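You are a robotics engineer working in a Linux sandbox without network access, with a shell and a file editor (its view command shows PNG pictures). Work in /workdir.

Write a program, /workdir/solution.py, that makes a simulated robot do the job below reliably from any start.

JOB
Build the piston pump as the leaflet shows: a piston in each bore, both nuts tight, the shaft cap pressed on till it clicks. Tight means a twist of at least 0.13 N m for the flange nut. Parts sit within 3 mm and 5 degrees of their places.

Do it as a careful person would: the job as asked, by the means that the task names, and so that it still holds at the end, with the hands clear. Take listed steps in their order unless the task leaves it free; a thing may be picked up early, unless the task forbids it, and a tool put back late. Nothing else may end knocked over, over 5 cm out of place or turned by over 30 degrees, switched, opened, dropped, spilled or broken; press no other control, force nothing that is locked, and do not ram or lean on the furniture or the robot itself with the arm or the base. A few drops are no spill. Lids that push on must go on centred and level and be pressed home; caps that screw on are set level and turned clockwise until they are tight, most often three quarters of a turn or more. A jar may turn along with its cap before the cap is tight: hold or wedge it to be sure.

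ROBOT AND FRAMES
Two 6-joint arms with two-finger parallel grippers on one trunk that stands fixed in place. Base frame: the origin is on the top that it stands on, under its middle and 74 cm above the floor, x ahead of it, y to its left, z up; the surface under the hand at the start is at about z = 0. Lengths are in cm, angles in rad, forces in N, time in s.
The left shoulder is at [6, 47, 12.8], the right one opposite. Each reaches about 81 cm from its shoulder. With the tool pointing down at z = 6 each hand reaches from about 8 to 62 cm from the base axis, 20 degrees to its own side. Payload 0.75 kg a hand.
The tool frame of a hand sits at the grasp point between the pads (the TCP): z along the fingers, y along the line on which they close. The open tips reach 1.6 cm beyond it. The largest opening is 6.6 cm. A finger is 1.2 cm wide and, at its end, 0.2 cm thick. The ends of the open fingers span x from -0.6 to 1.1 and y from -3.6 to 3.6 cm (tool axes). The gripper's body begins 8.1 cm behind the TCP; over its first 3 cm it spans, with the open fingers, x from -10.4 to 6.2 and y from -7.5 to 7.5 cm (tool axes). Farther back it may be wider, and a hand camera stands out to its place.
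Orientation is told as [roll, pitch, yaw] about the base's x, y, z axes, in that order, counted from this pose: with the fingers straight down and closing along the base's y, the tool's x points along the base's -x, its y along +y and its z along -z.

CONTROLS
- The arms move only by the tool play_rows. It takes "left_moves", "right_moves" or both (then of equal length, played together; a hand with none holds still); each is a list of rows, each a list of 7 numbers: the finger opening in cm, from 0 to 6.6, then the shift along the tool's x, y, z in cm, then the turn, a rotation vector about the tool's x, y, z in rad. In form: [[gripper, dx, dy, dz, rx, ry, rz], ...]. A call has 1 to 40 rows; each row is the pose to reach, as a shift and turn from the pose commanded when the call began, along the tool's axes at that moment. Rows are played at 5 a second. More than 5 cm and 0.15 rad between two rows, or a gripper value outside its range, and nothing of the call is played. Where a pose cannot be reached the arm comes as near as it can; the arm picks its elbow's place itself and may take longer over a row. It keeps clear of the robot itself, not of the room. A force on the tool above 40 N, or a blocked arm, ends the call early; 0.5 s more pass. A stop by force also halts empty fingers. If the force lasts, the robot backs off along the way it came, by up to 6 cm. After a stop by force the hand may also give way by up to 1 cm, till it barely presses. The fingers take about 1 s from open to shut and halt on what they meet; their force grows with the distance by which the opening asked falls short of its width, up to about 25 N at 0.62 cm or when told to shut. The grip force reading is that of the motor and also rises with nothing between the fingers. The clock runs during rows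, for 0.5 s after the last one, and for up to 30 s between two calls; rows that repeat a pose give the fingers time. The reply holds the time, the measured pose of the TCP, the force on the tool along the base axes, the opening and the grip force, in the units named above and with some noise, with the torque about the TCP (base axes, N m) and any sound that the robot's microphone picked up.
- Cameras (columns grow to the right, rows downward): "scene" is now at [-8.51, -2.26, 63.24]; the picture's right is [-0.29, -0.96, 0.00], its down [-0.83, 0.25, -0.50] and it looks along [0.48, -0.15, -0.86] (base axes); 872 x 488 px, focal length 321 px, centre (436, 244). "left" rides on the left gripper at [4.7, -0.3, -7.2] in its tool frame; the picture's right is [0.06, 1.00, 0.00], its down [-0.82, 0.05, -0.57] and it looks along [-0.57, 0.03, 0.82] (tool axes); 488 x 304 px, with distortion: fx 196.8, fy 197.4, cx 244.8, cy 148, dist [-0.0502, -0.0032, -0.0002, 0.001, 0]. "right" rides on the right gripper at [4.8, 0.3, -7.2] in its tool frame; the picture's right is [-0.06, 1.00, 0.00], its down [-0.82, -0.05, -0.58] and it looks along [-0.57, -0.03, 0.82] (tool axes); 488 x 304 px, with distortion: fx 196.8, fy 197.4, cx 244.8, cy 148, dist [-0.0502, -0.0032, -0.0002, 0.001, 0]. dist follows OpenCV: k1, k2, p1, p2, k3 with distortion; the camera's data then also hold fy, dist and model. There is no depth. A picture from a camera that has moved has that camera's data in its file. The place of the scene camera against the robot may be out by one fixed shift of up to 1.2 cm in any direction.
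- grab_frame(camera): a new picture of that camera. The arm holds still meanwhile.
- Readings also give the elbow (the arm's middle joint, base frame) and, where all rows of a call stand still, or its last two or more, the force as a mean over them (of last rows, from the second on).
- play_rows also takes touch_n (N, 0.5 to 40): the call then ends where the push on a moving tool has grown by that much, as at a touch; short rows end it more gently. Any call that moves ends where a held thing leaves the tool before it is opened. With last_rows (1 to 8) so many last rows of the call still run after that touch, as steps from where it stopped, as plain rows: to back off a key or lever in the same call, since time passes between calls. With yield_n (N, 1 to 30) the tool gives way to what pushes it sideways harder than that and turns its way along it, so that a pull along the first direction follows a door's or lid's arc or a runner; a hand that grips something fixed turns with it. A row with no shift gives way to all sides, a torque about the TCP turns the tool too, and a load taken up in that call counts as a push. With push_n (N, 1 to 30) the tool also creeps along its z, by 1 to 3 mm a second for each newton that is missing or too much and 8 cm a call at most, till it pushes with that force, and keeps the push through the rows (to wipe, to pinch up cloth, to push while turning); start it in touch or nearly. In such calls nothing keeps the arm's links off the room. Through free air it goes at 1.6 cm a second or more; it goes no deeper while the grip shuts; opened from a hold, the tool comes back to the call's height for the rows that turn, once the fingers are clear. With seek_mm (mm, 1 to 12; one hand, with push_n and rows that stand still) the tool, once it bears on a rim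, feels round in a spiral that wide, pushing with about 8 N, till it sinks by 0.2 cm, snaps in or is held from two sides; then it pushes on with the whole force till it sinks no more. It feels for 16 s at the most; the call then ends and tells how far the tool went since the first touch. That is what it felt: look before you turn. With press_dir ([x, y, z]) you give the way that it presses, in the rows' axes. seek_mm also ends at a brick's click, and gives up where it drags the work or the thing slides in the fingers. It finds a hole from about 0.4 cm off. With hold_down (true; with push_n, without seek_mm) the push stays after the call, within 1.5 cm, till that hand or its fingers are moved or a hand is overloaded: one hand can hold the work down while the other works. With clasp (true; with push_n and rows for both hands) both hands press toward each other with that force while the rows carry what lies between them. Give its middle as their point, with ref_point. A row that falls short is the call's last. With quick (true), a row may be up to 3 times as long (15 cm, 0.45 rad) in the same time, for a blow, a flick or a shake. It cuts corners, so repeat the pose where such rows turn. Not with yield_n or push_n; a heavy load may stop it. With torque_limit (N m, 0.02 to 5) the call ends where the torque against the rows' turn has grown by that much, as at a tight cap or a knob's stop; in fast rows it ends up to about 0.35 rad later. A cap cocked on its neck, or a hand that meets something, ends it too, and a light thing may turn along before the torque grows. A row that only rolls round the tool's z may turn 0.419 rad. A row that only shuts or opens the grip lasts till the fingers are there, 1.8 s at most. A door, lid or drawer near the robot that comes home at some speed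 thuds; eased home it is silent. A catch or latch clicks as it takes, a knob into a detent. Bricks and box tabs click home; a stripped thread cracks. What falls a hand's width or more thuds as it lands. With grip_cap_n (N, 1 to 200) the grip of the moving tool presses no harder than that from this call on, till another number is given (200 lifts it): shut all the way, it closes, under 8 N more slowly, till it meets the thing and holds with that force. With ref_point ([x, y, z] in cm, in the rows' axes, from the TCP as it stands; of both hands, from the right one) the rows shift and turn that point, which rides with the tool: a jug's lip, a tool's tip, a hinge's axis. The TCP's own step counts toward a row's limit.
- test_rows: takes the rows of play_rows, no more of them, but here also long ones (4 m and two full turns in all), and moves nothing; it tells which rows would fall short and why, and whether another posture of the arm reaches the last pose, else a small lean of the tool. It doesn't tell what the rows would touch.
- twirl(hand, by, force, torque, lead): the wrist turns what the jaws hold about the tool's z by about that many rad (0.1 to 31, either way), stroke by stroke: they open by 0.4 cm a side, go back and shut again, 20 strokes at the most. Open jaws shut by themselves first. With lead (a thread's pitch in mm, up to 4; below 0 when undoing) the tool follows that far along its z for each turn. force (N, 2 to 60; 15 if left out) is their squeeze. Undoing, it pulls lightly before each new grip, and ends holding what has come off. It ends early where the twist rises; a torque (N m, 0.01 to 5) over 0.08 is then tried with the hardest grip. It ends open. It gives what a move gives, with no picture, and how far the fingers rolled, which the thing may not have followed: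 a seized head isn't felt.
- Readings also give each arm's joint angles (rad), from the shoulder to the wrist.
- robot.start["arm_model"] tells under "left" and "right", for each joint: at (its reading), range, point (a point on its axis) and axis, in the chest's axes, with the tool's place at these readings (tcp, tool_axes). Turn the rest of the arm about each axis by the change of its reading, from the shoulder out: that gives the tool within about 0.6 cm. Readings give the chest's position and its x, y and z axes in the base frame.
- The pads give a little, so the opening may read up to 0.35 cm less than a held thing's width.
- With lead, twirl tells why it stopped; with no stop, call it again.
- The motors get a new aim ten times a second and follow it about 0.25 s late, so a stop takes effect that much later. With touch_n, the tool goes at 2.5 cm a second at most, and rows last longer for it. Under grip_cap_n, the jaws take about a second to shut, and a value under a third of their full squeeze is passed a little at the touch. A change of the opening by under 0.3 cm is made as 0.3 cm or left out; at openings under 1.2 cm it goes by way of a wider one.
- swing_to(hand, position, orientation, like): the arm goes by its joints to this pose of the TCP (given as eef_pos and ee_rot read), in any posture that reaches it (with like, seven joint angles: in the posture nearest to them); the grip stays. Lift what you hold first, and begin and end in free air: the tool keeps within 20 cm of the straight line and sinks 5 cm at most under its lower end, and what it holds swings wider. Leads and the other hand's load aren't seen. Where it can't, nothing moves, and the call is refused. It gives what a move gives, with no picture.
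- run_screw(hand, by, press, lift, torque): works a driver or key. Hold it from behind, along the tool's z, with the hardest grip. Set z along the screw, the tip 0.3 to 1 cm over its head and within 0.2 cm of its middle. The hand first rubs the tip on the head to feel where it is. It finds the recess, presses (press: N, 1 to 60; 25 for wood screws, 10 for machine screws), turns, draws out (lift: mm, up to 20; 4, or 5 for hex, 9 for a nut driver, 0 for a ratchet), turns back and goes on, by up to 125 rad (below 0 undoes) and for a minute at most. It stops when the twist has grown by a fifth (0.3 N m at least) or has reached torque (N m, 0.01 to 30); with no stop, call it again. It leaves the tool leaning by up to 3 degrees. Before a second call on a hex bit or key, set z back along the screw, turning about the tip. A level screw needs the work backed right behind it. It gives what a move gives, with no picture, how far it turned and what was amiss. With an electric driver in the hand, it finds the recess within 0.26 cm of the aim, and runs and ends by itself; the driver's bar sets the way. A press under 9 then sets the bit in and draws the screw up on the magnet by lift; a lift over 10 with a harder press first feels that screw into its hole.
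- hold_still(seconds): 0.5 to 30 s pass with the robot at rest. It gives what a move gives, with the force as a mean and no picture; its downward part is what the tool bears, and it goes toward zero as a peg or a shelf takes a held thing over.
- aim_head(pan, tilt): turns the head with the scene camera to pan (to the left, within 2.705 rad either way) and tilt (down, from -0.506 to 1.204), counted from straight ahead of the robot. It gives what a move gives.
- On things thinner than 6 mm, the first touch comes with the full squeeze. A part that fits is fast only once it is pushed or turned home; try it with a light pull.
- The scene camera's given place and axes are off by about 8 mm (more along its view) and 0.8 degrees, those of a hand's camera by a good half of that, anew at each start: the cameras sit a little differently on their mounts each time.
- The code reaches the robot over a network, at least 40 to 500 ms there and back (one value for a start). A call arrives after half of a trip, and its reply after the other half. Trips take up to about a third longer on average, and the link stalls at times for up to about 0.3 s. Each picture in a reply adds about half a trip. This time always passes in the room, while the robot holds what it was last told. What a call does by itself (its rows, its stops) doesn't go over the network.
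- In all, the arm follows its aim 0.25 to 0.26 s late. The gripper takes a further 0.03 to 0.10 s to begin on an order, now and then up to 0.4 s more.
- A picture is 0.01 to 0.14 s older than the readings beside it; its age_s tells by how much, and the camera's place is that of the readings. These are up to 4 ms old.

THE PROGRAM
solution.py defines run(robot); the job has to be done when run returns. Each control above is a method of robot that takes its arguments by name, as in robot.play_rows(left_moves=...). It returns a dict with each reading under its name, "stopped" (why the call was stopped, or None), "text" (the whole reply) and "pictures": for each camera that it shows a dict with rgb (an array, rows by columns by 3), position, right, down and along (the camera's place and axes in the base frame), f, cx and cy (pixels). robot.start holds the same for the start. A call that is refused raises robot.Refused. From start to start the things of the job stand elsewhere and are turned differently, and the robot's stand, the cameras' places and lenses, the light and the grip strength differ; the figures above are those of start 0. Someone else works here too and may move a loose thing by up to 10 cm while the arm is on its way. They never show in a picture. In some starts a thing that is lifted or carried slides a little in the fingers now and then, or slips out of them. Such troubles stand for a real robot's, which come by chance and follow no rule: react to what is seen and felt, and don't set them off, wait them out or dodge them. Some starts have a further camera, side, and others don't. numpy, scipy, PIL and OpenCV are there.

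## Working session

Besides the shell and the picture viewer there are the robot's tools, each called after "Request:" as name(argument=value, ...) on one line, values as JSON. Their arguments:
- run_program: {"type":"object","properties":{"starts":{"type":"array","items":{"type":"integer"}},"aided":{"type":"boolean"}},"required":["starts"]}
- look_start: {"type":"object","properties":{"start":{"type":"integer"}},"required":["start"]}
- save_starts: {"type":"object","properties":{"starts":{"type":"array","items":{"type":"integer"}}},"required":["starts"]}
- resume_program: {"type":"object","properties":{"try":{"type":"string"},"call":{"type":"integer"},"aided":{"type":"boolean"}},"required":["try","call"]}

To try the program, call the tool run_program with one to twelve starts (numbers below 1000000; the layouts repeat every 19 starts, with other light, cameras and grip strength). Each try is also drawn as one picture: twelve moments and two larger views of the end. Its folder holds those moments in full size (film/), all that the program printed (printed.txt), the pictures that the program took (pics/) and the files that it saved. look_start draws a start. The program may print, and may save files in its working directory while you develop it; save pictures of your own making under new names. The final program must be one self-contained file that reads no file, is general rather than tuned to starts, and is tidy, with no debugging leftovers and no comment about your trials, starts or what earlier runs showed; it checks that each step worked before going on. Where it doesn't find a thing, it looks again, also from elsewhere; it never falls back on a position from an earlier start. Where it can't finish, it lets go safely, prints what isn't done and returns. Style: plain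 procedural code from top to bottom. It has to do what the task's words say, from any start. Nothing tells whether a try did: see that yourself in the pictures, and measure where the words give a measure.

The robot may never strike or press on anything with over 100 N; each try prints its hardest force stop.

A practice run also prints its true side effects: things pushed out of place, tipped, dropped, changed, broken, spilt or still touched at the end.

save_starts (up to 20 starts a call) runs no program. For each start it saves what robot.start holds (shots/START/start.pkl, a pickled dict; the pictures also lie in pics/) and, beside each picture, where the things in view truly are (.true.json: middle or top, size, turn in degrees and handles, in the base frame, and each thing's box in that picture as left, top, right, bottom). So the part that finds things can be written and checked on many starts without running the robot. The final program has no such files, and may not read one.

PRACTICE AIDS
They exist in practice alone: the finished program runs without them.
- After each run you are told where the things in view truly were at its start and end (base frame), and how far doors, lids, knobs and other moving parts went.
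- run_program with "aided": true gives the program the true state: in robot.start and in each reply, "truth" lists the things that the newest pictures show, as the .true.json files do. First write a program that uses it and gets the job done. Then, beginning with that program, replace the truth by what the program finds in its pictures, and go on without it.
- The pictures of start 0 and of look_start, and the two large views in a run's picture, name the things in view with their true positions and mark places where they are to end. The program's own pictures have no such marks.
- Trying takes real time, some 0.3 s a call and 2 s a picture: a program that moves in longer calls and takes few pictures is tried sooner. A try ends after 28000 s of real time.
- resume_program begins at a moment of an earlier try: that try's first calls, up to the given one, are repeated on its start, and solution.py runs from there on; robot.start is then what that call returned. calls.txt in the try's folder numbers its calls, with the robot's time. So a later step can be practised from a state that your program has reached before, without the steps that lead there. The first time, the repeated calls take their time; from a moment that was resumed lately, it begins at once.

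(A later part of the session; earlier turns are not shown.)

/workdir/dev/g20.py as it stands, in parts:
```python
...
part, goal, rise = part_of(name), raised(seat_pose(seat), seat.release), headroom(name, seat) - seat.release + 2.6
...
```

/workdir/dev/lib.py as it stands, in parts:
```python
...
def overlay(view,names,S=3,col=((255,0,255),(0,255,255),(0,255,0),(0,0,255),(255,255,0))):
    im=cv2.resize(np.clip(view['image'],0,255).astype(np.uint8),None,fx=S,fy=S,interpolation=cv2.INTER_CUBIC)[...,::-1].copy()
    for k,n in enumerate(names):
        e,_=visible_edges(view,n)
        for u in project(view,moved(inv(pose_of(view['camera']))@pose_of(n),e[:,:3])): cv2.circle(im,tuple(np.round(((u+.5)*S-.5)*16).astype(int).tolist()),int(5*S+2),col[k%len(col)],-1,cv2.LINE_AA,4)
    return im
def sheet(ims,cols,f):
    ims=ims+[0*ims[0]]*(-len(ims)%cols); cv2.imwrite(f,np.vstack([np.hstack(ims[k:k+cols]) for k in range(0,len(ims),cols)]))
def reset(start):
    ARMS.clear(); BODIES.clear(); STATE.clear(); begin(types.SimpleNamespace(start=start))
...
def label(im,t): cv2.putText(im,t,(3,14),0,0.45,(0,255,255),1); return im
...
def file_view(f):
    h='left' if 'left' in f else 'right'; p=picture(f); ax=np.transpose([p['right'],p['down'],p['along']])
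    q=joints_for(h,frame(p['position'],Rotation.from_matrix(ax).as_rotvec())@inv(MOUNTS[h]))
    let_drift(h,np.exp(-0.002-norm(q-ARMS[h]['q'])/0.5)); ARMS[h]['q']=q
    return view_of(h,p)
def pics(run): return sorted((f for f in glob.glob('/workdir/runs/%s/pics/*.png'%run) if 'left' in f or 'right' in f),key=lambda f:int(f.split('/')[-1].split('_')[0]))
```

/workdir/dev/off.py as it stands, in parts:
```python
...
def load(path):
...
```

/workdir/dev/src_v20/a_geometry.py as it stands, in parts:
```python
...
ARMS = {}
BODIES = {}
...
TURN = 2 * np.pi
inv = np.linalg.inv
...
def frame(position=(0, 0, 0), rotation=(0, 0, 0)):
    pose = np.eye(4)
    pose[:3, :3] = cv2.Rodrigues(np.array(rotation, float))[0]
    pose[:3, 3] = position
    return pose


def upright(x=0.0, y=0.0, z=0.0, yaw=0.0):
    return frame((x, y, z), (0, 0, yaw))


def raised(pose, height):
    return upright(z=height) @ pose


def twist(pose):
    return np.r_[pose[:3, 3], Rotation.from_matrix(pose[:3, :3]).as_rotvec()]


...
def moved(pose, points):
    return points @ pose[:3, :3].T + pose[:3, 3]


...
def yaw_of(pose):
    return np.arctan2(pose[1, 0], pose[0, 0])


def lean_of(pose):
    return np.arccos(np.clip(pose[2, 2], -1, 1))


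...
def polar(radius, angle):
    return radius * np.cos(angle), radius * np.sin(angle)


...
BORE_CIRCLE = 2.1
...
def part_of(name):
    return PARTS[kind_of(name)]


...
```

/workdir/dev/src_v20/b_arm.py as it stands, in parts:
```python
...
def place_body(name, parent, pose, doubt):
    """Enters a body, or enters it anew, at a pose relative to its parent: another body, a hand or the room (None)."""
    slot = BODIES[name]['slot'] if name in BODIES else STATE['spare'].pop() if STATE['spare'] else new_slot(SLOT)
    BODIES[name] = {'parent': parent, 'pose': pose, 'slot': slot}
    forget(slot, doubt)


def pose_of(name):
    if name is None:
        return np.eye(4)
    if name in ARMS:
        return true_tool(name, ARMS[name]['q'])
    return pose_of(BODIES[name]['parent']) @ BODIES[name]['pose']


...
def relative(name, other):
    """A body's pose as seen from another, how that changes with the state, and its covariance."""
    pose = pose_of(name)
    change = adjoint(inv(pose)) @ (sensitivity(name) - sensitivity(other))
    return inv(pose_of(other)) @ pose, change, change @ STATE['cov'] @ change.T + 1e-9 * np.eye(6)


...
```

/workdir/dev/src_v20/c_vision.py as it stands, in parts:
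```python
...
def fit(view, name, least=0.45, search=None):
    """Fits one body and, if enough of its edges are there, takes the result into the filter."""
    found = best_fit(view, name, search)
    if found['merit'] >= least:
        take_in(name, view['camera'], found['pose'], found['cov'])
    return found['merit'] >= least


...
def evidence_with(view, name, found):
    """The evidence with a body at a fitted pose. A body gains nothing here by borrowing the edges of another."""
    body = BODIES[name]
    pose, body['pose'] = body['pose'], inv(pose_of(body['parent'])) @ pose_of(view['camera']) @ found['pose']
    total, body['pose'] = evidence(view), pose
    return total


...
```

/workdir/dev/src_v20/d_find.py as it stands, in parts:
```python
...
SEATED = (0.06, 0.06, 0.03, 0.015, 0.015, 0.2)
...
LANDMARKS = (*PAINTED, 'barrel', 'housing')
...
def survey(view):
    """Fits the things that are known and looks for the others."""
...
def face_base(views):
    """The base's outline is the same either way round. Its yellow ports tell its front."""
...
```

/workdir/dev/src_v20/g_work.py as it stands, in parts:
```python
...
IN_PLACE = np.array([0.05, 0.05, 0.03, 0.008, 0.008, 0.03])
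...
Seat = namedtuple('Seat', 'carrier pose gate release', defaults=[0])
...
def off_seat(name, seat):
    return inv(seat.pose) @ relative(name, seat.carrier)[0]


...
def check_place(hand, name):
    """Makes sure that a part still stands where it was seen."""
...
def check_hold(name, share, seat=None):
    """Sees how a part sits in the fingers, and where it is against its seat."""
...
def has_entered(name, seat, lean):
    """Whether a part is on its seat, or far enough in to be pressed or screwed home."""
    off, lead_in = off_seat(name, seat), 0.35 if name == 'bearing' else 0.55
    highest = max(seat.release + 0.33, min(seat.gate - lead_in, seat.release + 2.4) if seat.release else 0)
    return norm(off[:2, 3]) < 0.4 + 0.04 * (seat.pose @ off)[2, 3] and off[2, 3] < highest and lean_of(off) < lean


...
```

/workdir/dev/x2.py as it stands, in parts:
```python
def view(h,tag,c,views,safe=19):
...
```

View /tmp/a.png

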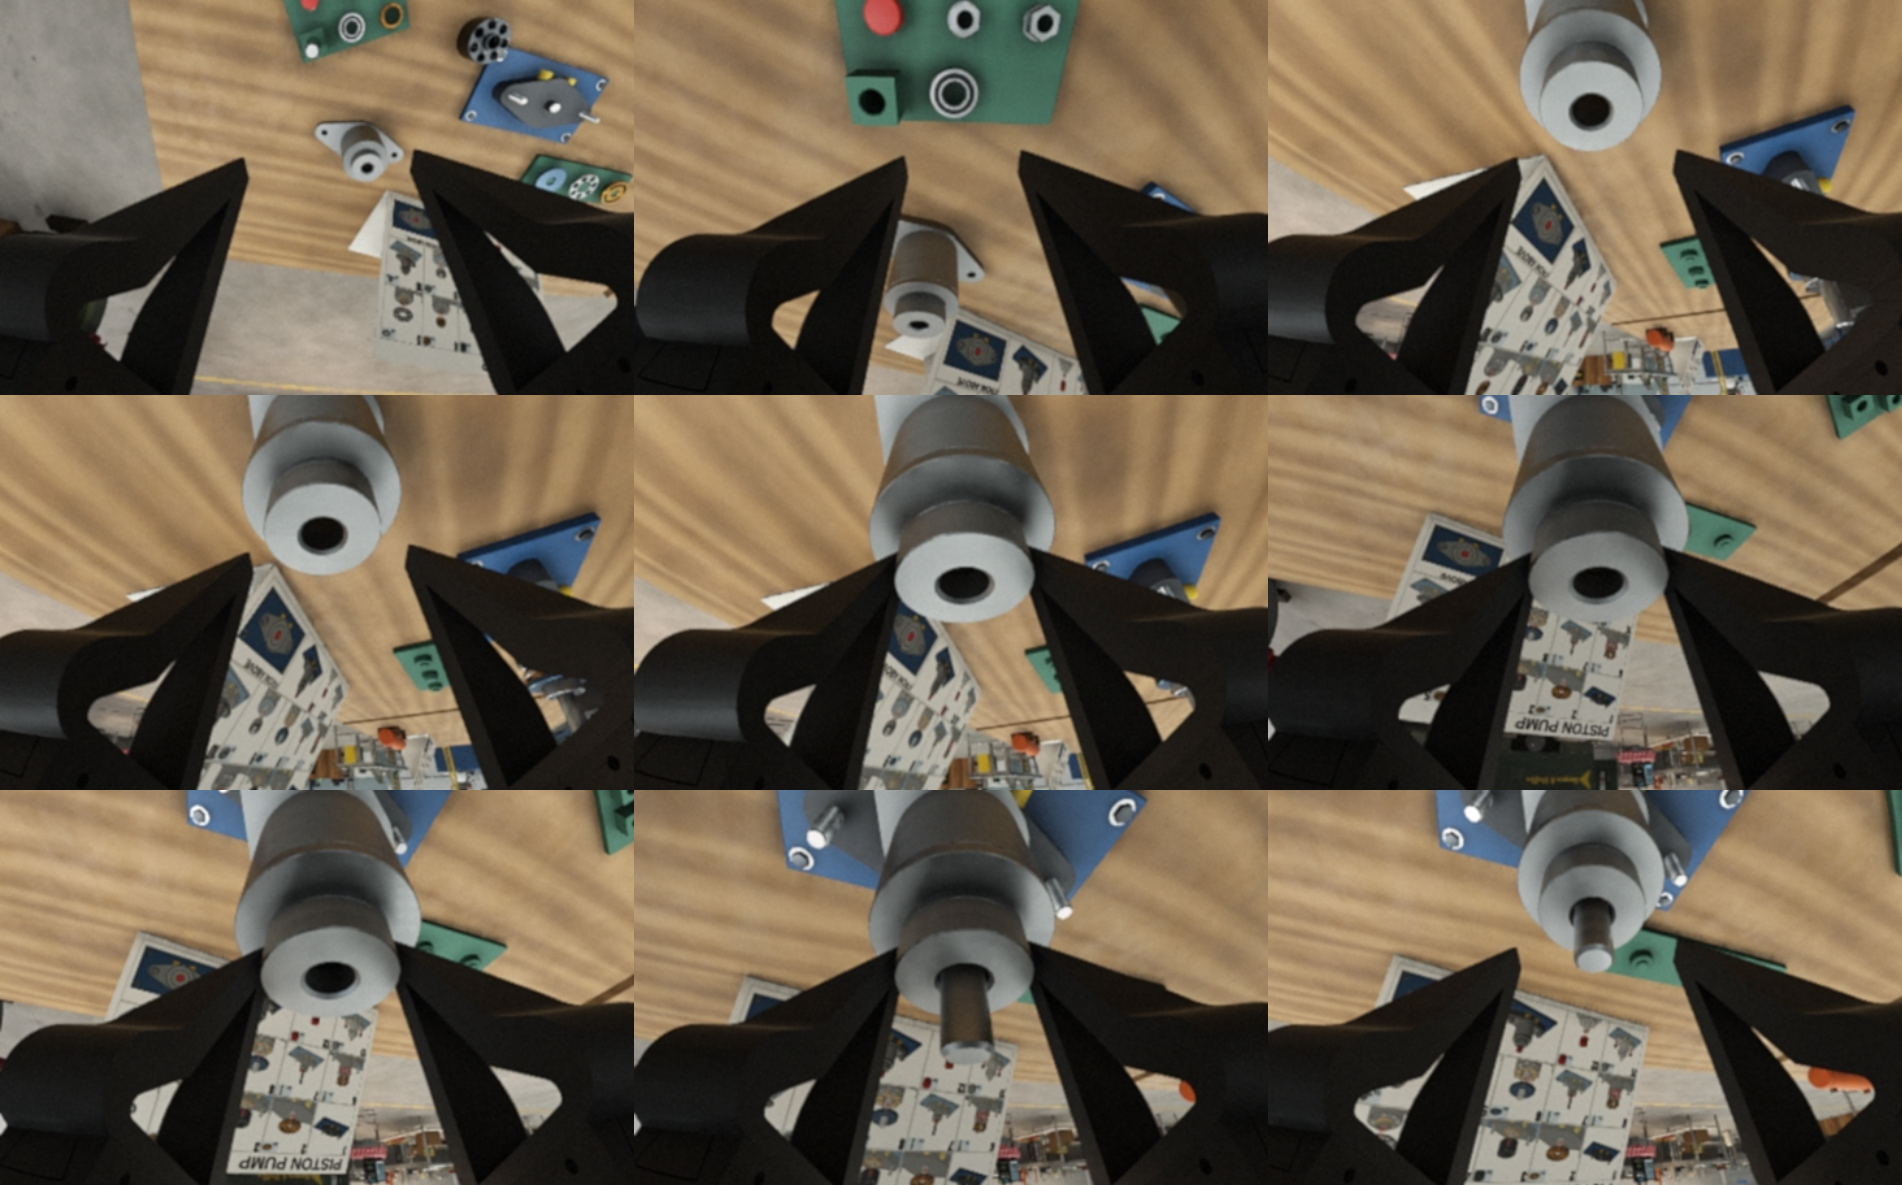

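```bash
cd /workdir/dev; sed -n '/^SHAPES/,/^def part_of/p' src/a_geometry.py; sed -n '/^def ring/,/^def disc/p' src/a_geometry.py; cat > /tmp/h3.py <<'E'
exec(open('/workdir/dev/lib.py').read())
F={int(f.split('/')[-1].split('_')[0]):f for f in pics('092_start175') if 'left' in f}
reset(pickle.load(open('/workdir/shots/4/start.pkl','rb')))
views=[]
for k in sorted(F)[:7]:
    v=file_view(F[k])
    if k==0: fit(v,'left fingers')
    else: survey(v); views.append(v)
face_base(views); print([n for n in LANDMARKS if n in BODIES],pose_of('base')[:3,3],np.degrees(yaw_of(pose_of('base'))))
place_body('barrel','base',upright(z=4.6,yaw=np.radians(39-90)),SEATED); place_body('collar','barrel',upright(z=4),IN_PLACE); place_body('retainer','barrel',upright(z=4.9),IN_PLACE)
for n in range(7): place_body('piston %d'%(n+1),'barrel',upright(*polar(BORE_CIRCLE,n*TURN/7),1.1),IN_PLACE)
seat=Seat('barrel',upright(z=1.0),4.4,0.1); cur=[0]; last=[None]
def look(hand): last[0]=file_view(F[cur[0]]); return last[0]
ARMS['left']['width']=part_of('shaft').opening
for cur[0] in (432,434): check_place('left','shaft')
ARMS['left']['width']=part_of('shaft').width-0.08
file_view(F[438]); T=raised(pose_of('left'),-float(sys.argv[1]) if len(sys.argv)>1 else -3.9); held=inv(T)@pose_of('shaft'); part=part_of('shaft')
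place_body('shaft','left',frame((0,-moved(held,np.array([0,0,part.pinch]))[1],0))@held,np.zeros(6)); ARMS['left']['held']='shaft'
bf=best_fit
def best_fit(view,name,search=None):
    p0=relative(name,view['camera'])[0]; f=bf(view,name,search)
    if name=='shaft' and 'pose' in f: print('     fit %.2f/%.2f n%d'%(f['merit'],f['share'],f['count']),twist(inv(p0)@f['pose']),'ev %.0f'%evidence_with(view,name,f))
    return f
ims=[]
for cur[0],share,s in ((438,1,None),(440,.25,seat),(442,.25,seat),(454,.5,None),(456,1,seat),(465,.5,None),(467,1,seat),(479,.5,None),(481,1,seat),(492,.5,None)):
    r=check_hold('shaft',share,s); P=BODIES['shaft']['pose']; o=off_seat('shaft',seat)
    print(cur[0],r,'foot in tool',P[:3,3],'axis',P[:3,2],'off',o[:3,3],'lean %.2f'%lean_of(o),has_entered('shaft',seat,0.15))
    ims.append(label(overlay(last[0],['shaft'],3)[30:800,620:1010].copy(),str(cur[0])))
sheet(ims,5,'/tmp/a.png')
E
python3 /tmp/h3.py
```

```text
SHAPES = {
    'base': block(22, 12, 0, 1.2) + flange(1.2, 4.0) + rod(0.79, 4.0, 5.5) + ring(0.66, 5.6)
    + [piece for x in (-1, 1) for piece in rod(0.49, 4.0, 6.9, x * STUD) + ring(0.41, 7.0, x * STUD)
       + cuboid(1.5, 2.0, 1.2, 2.8, x * 2.1, -4.2) + ring(0.75, 1.3, x * 10, 5) + ring(0.75, 1.3, x * 10, -5)],
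    'plate rack': block(25, 8, 0, 1.2) + [piece for x in (-8.5, 0, 8.5) for piece in rod(1.3, 1.2, 2.4, x)[1:]],
    'piston rack': block(17, 8.4, 0, 1.2) + [piece for at in PISTON_SOCKETS for piece in block(2.4, 2.4, 1.2, 3, *at)],
    'shaft rack': block(16, 9, 0, 1.2) + block(3.2, 3.2, 1.2, 4, 5.5, 2.2),
    'valve plate': disc(2.88, 0, 0.6) + ring(0.91, 0.6) + kidney(0.35, np.pi - 0.35, 0.6) + kidney(0.35 - np.pi, -0.35, 0.6),
    'barrel': disc(2.88, 0, 3.97) + rod(1.0, 4, 5) + ring(1.0, 5) + ring(0.87, 5) + seven_holes(0.6, 3.97),
    'collar': disc(1.49, 0, 0.9) + rod(1.25, 0.9, 1.4) + ring(1.25, 1.4) + ring(1.09, 1.4),
    'retainer': washer(1.325, 2.88, 0.4) + seven_holes(0.61, 0.4),
    'piston': disc(0.79, 4.27, 4.7) + rod(0.52, 3.5, 4.27) + ring(0.48, 3.45) + disc(0.545, 0.03, 3.04),
    'shaft': rod(0.79, 0.1, 10.7) + ring(0.72, 10.78) + ring(0.75, 0.05),
    'thrust plate': disc(2.88, 0, 0.6) + ring(0.91, 0.6),
    'bearing': disc(1.74, 0, 1.1) + ring(0.87, 1.1) + ring(1.12, 1.1) + ring(1.43, 1.1),
    'housing': flange(0, 1.2) + disc(3.58, 1.2, 7.8) + disc(2.39, 7.8, 9.8) + ring(0.95, 9.8)
    + ring(0.54, 1.2, STUD) + ring(0.54, 1.2, -STUD),
    'nut': rod(1.09, 0, 0.2) + ring(1.09, 0.2) + ring(0.5, 1.4) + prism(np.arange(6) * TURN / 6, 0.84, 0, 1.4)
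    + outline(HEXAGON, 1.4) + [piece for corner in HEXAGON for piece in line((*corner, 0.3), (*corner, 1.3))],
    'cap': disc(1.09, 0, 1.9),
    'leaflet': [piece for x in (-21, 21) for piece in line((x, 0, 0), (x, 15.3, 26.4), 1.5)]
    + line((-21, 0, 0.1), (21, 0, 0.1), 1.5) + line((-21, 15.3, 26.4), (21, 15.3, 26.4), 1.5)
    + solid([(1, 0, 0, 21), (-1, 0, 0, 21), (0, 0, -1, 0), (0, 0, 1, 26.5), (0, -26.4, 15.3, 0), (0, 26.5, 3.7, 511)]),
}
# The flanks of lying steel mirror the table, so that it looks slimmer than it is.
SLIM = {'piston': rod(0.33, 0.03, 3.1) + ring(0.33, 0.03) + rod(0.5, 3.5, 4.27) + rod(0.76, 4.27, 4.7) + ring(0.76, 4.7),
        'shaft': disc(0.47, 0.1, 10.7)}
RACKS = {
    'plate rack': {'valve plate': (-8.5, 0, 2.4), 'retainer': (0, 0, 2.4), 'thrust plate': (8.5, 0, 2.4)},
    'piston rack': {f'piston {k + 1}': (*at, 1.2) for k, at in enumerate(PISTON_SOCKETS)},
    'shaft rack': {'collar': (-5.5, 2.2, 1.2), 'bearing': (0, 2.0, 1.2), 'shaft': (5.5, 2.2, 1.2),
                   'nut 1': (-5.5, -2.6, 1.2), 'nut 2': (-0.5, -2.6, 1.2), 'cap': (4.5, -2.8, 1.2)},
}
# A part's width between the pads, the height at which they pinch it, how far the fingertips reach past that, the
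# opening to come with, its own height, and how many turned poses of it look the same.
Part = namedtuple('Part', 'width pinch depth opening height symmetry')
ROUND = 42
PARTS = {'valve plate': Part(5.76, 0.35, 0.25, 6.6, 0.6, 2), 'barrel': Part(5.76, 3.1, 0.9, 6.6, 5.0, 7),
         'collar': Part(2.98, 0.6, 0.35, 4.0, 1.4, ROUND), 'retainer': Part(5.76, 0.2, 0.4, 6.6, 0.4, 7),
         'piston': Part(1.38, 4.48, 1.25, 3.0, 4.7, ROUND), 'shaft': Part(1.58, 7.4, 1.1, 2.8, 10.8, ROUND),
         'thrust plate': Part(5.76, 0.3, 0.4, 6.6, 0.6, ROUND), 'bearing': Part(3.48, 0.65, 0.4, 4.5, 1.1, ROUND),
         'housing': Part(4.78, 9.0, 0.8, 6.2, 9.8, 2), 'nut': Part(1.68, 0.9, 0.5, 2.8, 1.4, 6),
         'cap': Part(2.18, 1.3, 0.7, 3.2, 1.9, ROUND)}


def kind_of(name):
    return name.rstrip(' 1234567')


def part_of(name):
def ring(radius, z, x=0.0, y=0.0, start=0.0, end=TURN):
    count = int(np.clip(max(radius, 1.3) * (end - start) / 0.3, 6, 44))
    angle = start + (end - start) * (np.arange(count) + 0.5) / count
    cos, sin = np.cos(angle), np.sin(angle)
    return [('edge', np.c_[x + radius * cos, y + radius * sin, z + 0 * cos, -sin, cos, 0 * cos])]


def line(first, last, spacing=0.6):
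    first, span = np.array(first, float), np.subtract(last, first)
    count = int(np.clip(norm(span) / spacing, 3, 28))
    share = (np.arange(count)[:, None] + 0.5) / count
    return [('edge', np.c_[first + share * span, np.tile(span / norm(span), (count, 1))])]


def outline(corners, z):
    return [piece for k in range(len(corners)) for piece in line((*corners[k - 1], z), (*corners[k], z))]


def solid(faces):
    faces = np.array(faces, float)
    return [('solid', np.resize(faces / norm(faces[:, :3], axis=1, keepdims=True), (FACES, 4)))]


def prism(angles, reaches, bottom, top, x=0.0, y=0.0):
    cos, sin = np.cos(angles), np.sin(angles)
    return solid([*np.c_[cos, sin, 0 * cos, reaches + x * cos + y * sin], (0, 0, 1, top), (0, 0, -1, -bottom)])


def cuboid(length, width, bottom, top, x=0.0, y=0.0):
    return prism(np.arange(4) * TURN / 4, np.array([length, width, length, width]) / 2, bottom, top, x, y)


def block(length, width, bottom, top, x=0.0, y=0.0):
    corners = [(x + a * length / 2, y + b * width / 2) for a, b in ((-1, -1), (1, -1), (1, 1), (-1, 1))]
    return outline(corners, top) + cuboid(length, width, bottom, top, x, y)


def rod(radius, bottom, top, x=0.0, y=0.0):
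    return [('wall', (x, y, radius, bottom, top))] + prism(np.arange(20) * TURN / 20, radius * 0.99, bottom, top, x, y)


def disc(radius, bottom, top, x=0.0, y=0.0):
['base', 'plate rack', 'shaft rack', 'barrel', 'housing'] [15.483 -0.705  0.   ] 88.5546494199792
     fit 0.53/0.89 n70 [ 0.35   0.404  0.086  0.063 -0.06   0.001] ev 84
     fit 0.62/0.89 n70 [ 0.074  0.057  0.509 -0.014  0.006 -0.   ] ev 90
     fit 0.63/0.89 n70 [ 0.092  0.08   0.523 -0.012  0.005 -0.007] ev 89
     fit 0.64/0.89 n70 [ 0.081  0.068  0.516 -0.013  0.005 -0.001] ev 89
438 True foot in tool [0.378 0.038 7.498] axis [ 0.031 -0.011 -0.999] off [21.679 20.119  0.046] lean 0.02 False
     fit 0.54/0.92 n73 [-0.015 -0.04   0.011 -0.004  0.002 -0.001] ev 62
     fit 0.55/0.92 n73 [-0.027 -0.056  0.009 -0.005  0.003 -0.   ] ev 63
     fit 0.54/0.92 n73 [-0.014 -0.049  0.007 -0.004  0.003 -0.19 ] ev 62
     fit 0.55/0.92 n73 [-0.028 -0.058  0.008 -0.005  0.003 -0.   ] ev 63
440 True foot in tool [0.339 0.058 7.486] axis [ 0.036 -0.012 -0.999] off [-0.149  0.174  7.51 ] lean 0.02 False
     fit 0.50/0.92 n73 [-0.06  -0.052 -0.004 -0.005  0.006 -0.   ] ev 46
     fit 0.50/0.92 n73 [-0.125 -0.117 -0.072 -0.005  0.009 -0.002] ev 47
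     fit 0.55/0.92 n73 [-0.162 -0.163 -0.078 -0.009  0.012 -0.102] ev 47
     fit 0.50/0.92 n73 [-0.125 -0.116 -0.077 -0.004  0.009 -0.002] ev 47
442 True foot in tool [0.259 0.055 7.487] axis [ 0.043 -0.012 -0.999] off [0.085 0.197 5.283] lean 0.05 False
     fit 0.55/0.70 n55 [-0.126 -0.065 -0.001 -0.012  0.015  0.   ] ev 37
     fit 0.55/0.70 n55 [-0.13  -0.044  0.004 -0.01   0.016 -0.001] ev 37
     fit 0.60/0.70 n55 [-0.972 -0.835 -0.193 -0.066  0.083  0.001] ev 40
     fit 0.58/0.70 n55 [ 0.041  0.201 -0.517  0.061 -0.04   0.004] ev 39
454 True foot in tool [0.123 0.018 7.483] axis [ 0.062 -0.01  -0.998] off [-0.127 -0.068  0.315] lean 0.07 True
     fit 0.51/0.91 n72 [-0.134 -0.193 -0.046 -0.016  0.017 -0.005] ev 54
     fit 0.50/0.91 n72 [-0.121 -0.207 -0.036 -0.02   0.014 -0.001] ev 52
     fit 0.60/0.91 n72 [-0.4   -0.752 -0.162 -0.063  0.029 -0.046] ev 55
     fit 0.52/0.91 n72 [-0.142 -0.203 -0.057 -0.016  0.017 -0.003] ev 54
456 True foot in tool [-0.109  0.069  7.514] axis [ 0.086 -0.01  -0.996] off [-0.004 -0.111  5.548] lean 0.10 False
     fit 0.46/0.91 n72 [ 0.309  0.313  0.07   0.051 -0.049 -0.002] ev 39
     fit 0.49/0.91 n72 [ 0.275  0.273  0.068  0.048 -0.046 -0.003] ev 38
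     fit 0.49/0.91 n72 [ 0.052 -0.18  -0.076  0.012 -0.034 -0.027] ev 34
     fit 0.49/0.91 n72 [ 0.264  0.258  0.054  0.047 -0.046 -0.004] ev 38
465 True foot in tool [0.335 0.049 7.482] axis [ 0.015 -0.006 -1.   ] off [0.483 0.795 4.912] lean 0.05 False
     fit 0.52/0.90 n71 [ 0.045  0.051 -0.005  0.006 -0.004 -0.001] ev 71
     fit 0.52/0.90 n71 [ 0.042  0.05  -0.011  0.006 -0.004 -0.001] ev 70
     fit 0.52/0.90 n71 [ 0.037  0.033  0.     0.004 -0.003  0.008] ev 70
     fit 0.52/0.90 n71 [ 0.049  0.054 -0.008  0.007 -0.005 -0.001] ev 71
467 True foot in tool [0.402 0.042 7.488] axis [ 0.008 -0.004 -1.   ] off [0.605 0.829 5.644] lean 0.06 False
     fit 0.26/0.91 n72 [ 0.108  0.154 -0.029  0.022 -0.013 -0.   ] ev 35
     fit 0.28/0.91 n72 [ 0.618  0.423  0.482  0.049 -0.089 -0.013] ev 48
     fit 0.37/0.91 n72 [ 0.273 -0.208  0.636 -0.045 -0.03   0.25 ] ev 30
     fit 0.37/0.91 n72 [-0.078 -0.073  2.582 -0.047  0.005 -0.002] ev 41
479 False foot in tool [0.402 0.042 7.488] axis [ 0.008 -0.004 -1.   ] off [-0.036  0.257  4.676] lean 0.05 False
     fit 0.36/0.91 n72 [ 0.356 -0.058 -0.163 -0.005 -0.056  0.018] ev 48
     fit 0.39/0.91 n72 [ 0.841  0.717  0.479  0.087 -0.118 -0.011] ev 57
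     fit 0.35/0.91 n72 [ 0.896  0.912 -0.08   0.105 -0.099 -0.005] ev 54
     fit 0.38/0.91 n72 [ 0.841  0.714  0.498  0.083 -0.116 -0.012] ev 57
481 False foot in tool [0.402 0.042 7.488] axis [ 0.008 -0.004 -1.   ] off [0.064 0.353 5.613] lean 0.04 False
     fit 0.33/0.63 n50 [ 0.266  0.334  0.204  0.055 -0.04  -0.005] ev 17
     fit 0.42/0.63 n50 [-0.582 -0.5    2.058 -0.089  0.057 -0.003] ev 20
     fit 0.27/0.63 n50 [ 0.064  0.085 -0.264  0.023 -0.014 -0.05 ] ev 14
     fit 0.44/0.63 n50 [-0.594 -0.485  2.714 -0.093  0.063  0.005] ev 22
492 False foot in tool [0.402 0.042 7.488] axis [ 0.008 -0.004 -1.   ] off [-0.307  0.57  -0.29 ] lean 0.08 False
```

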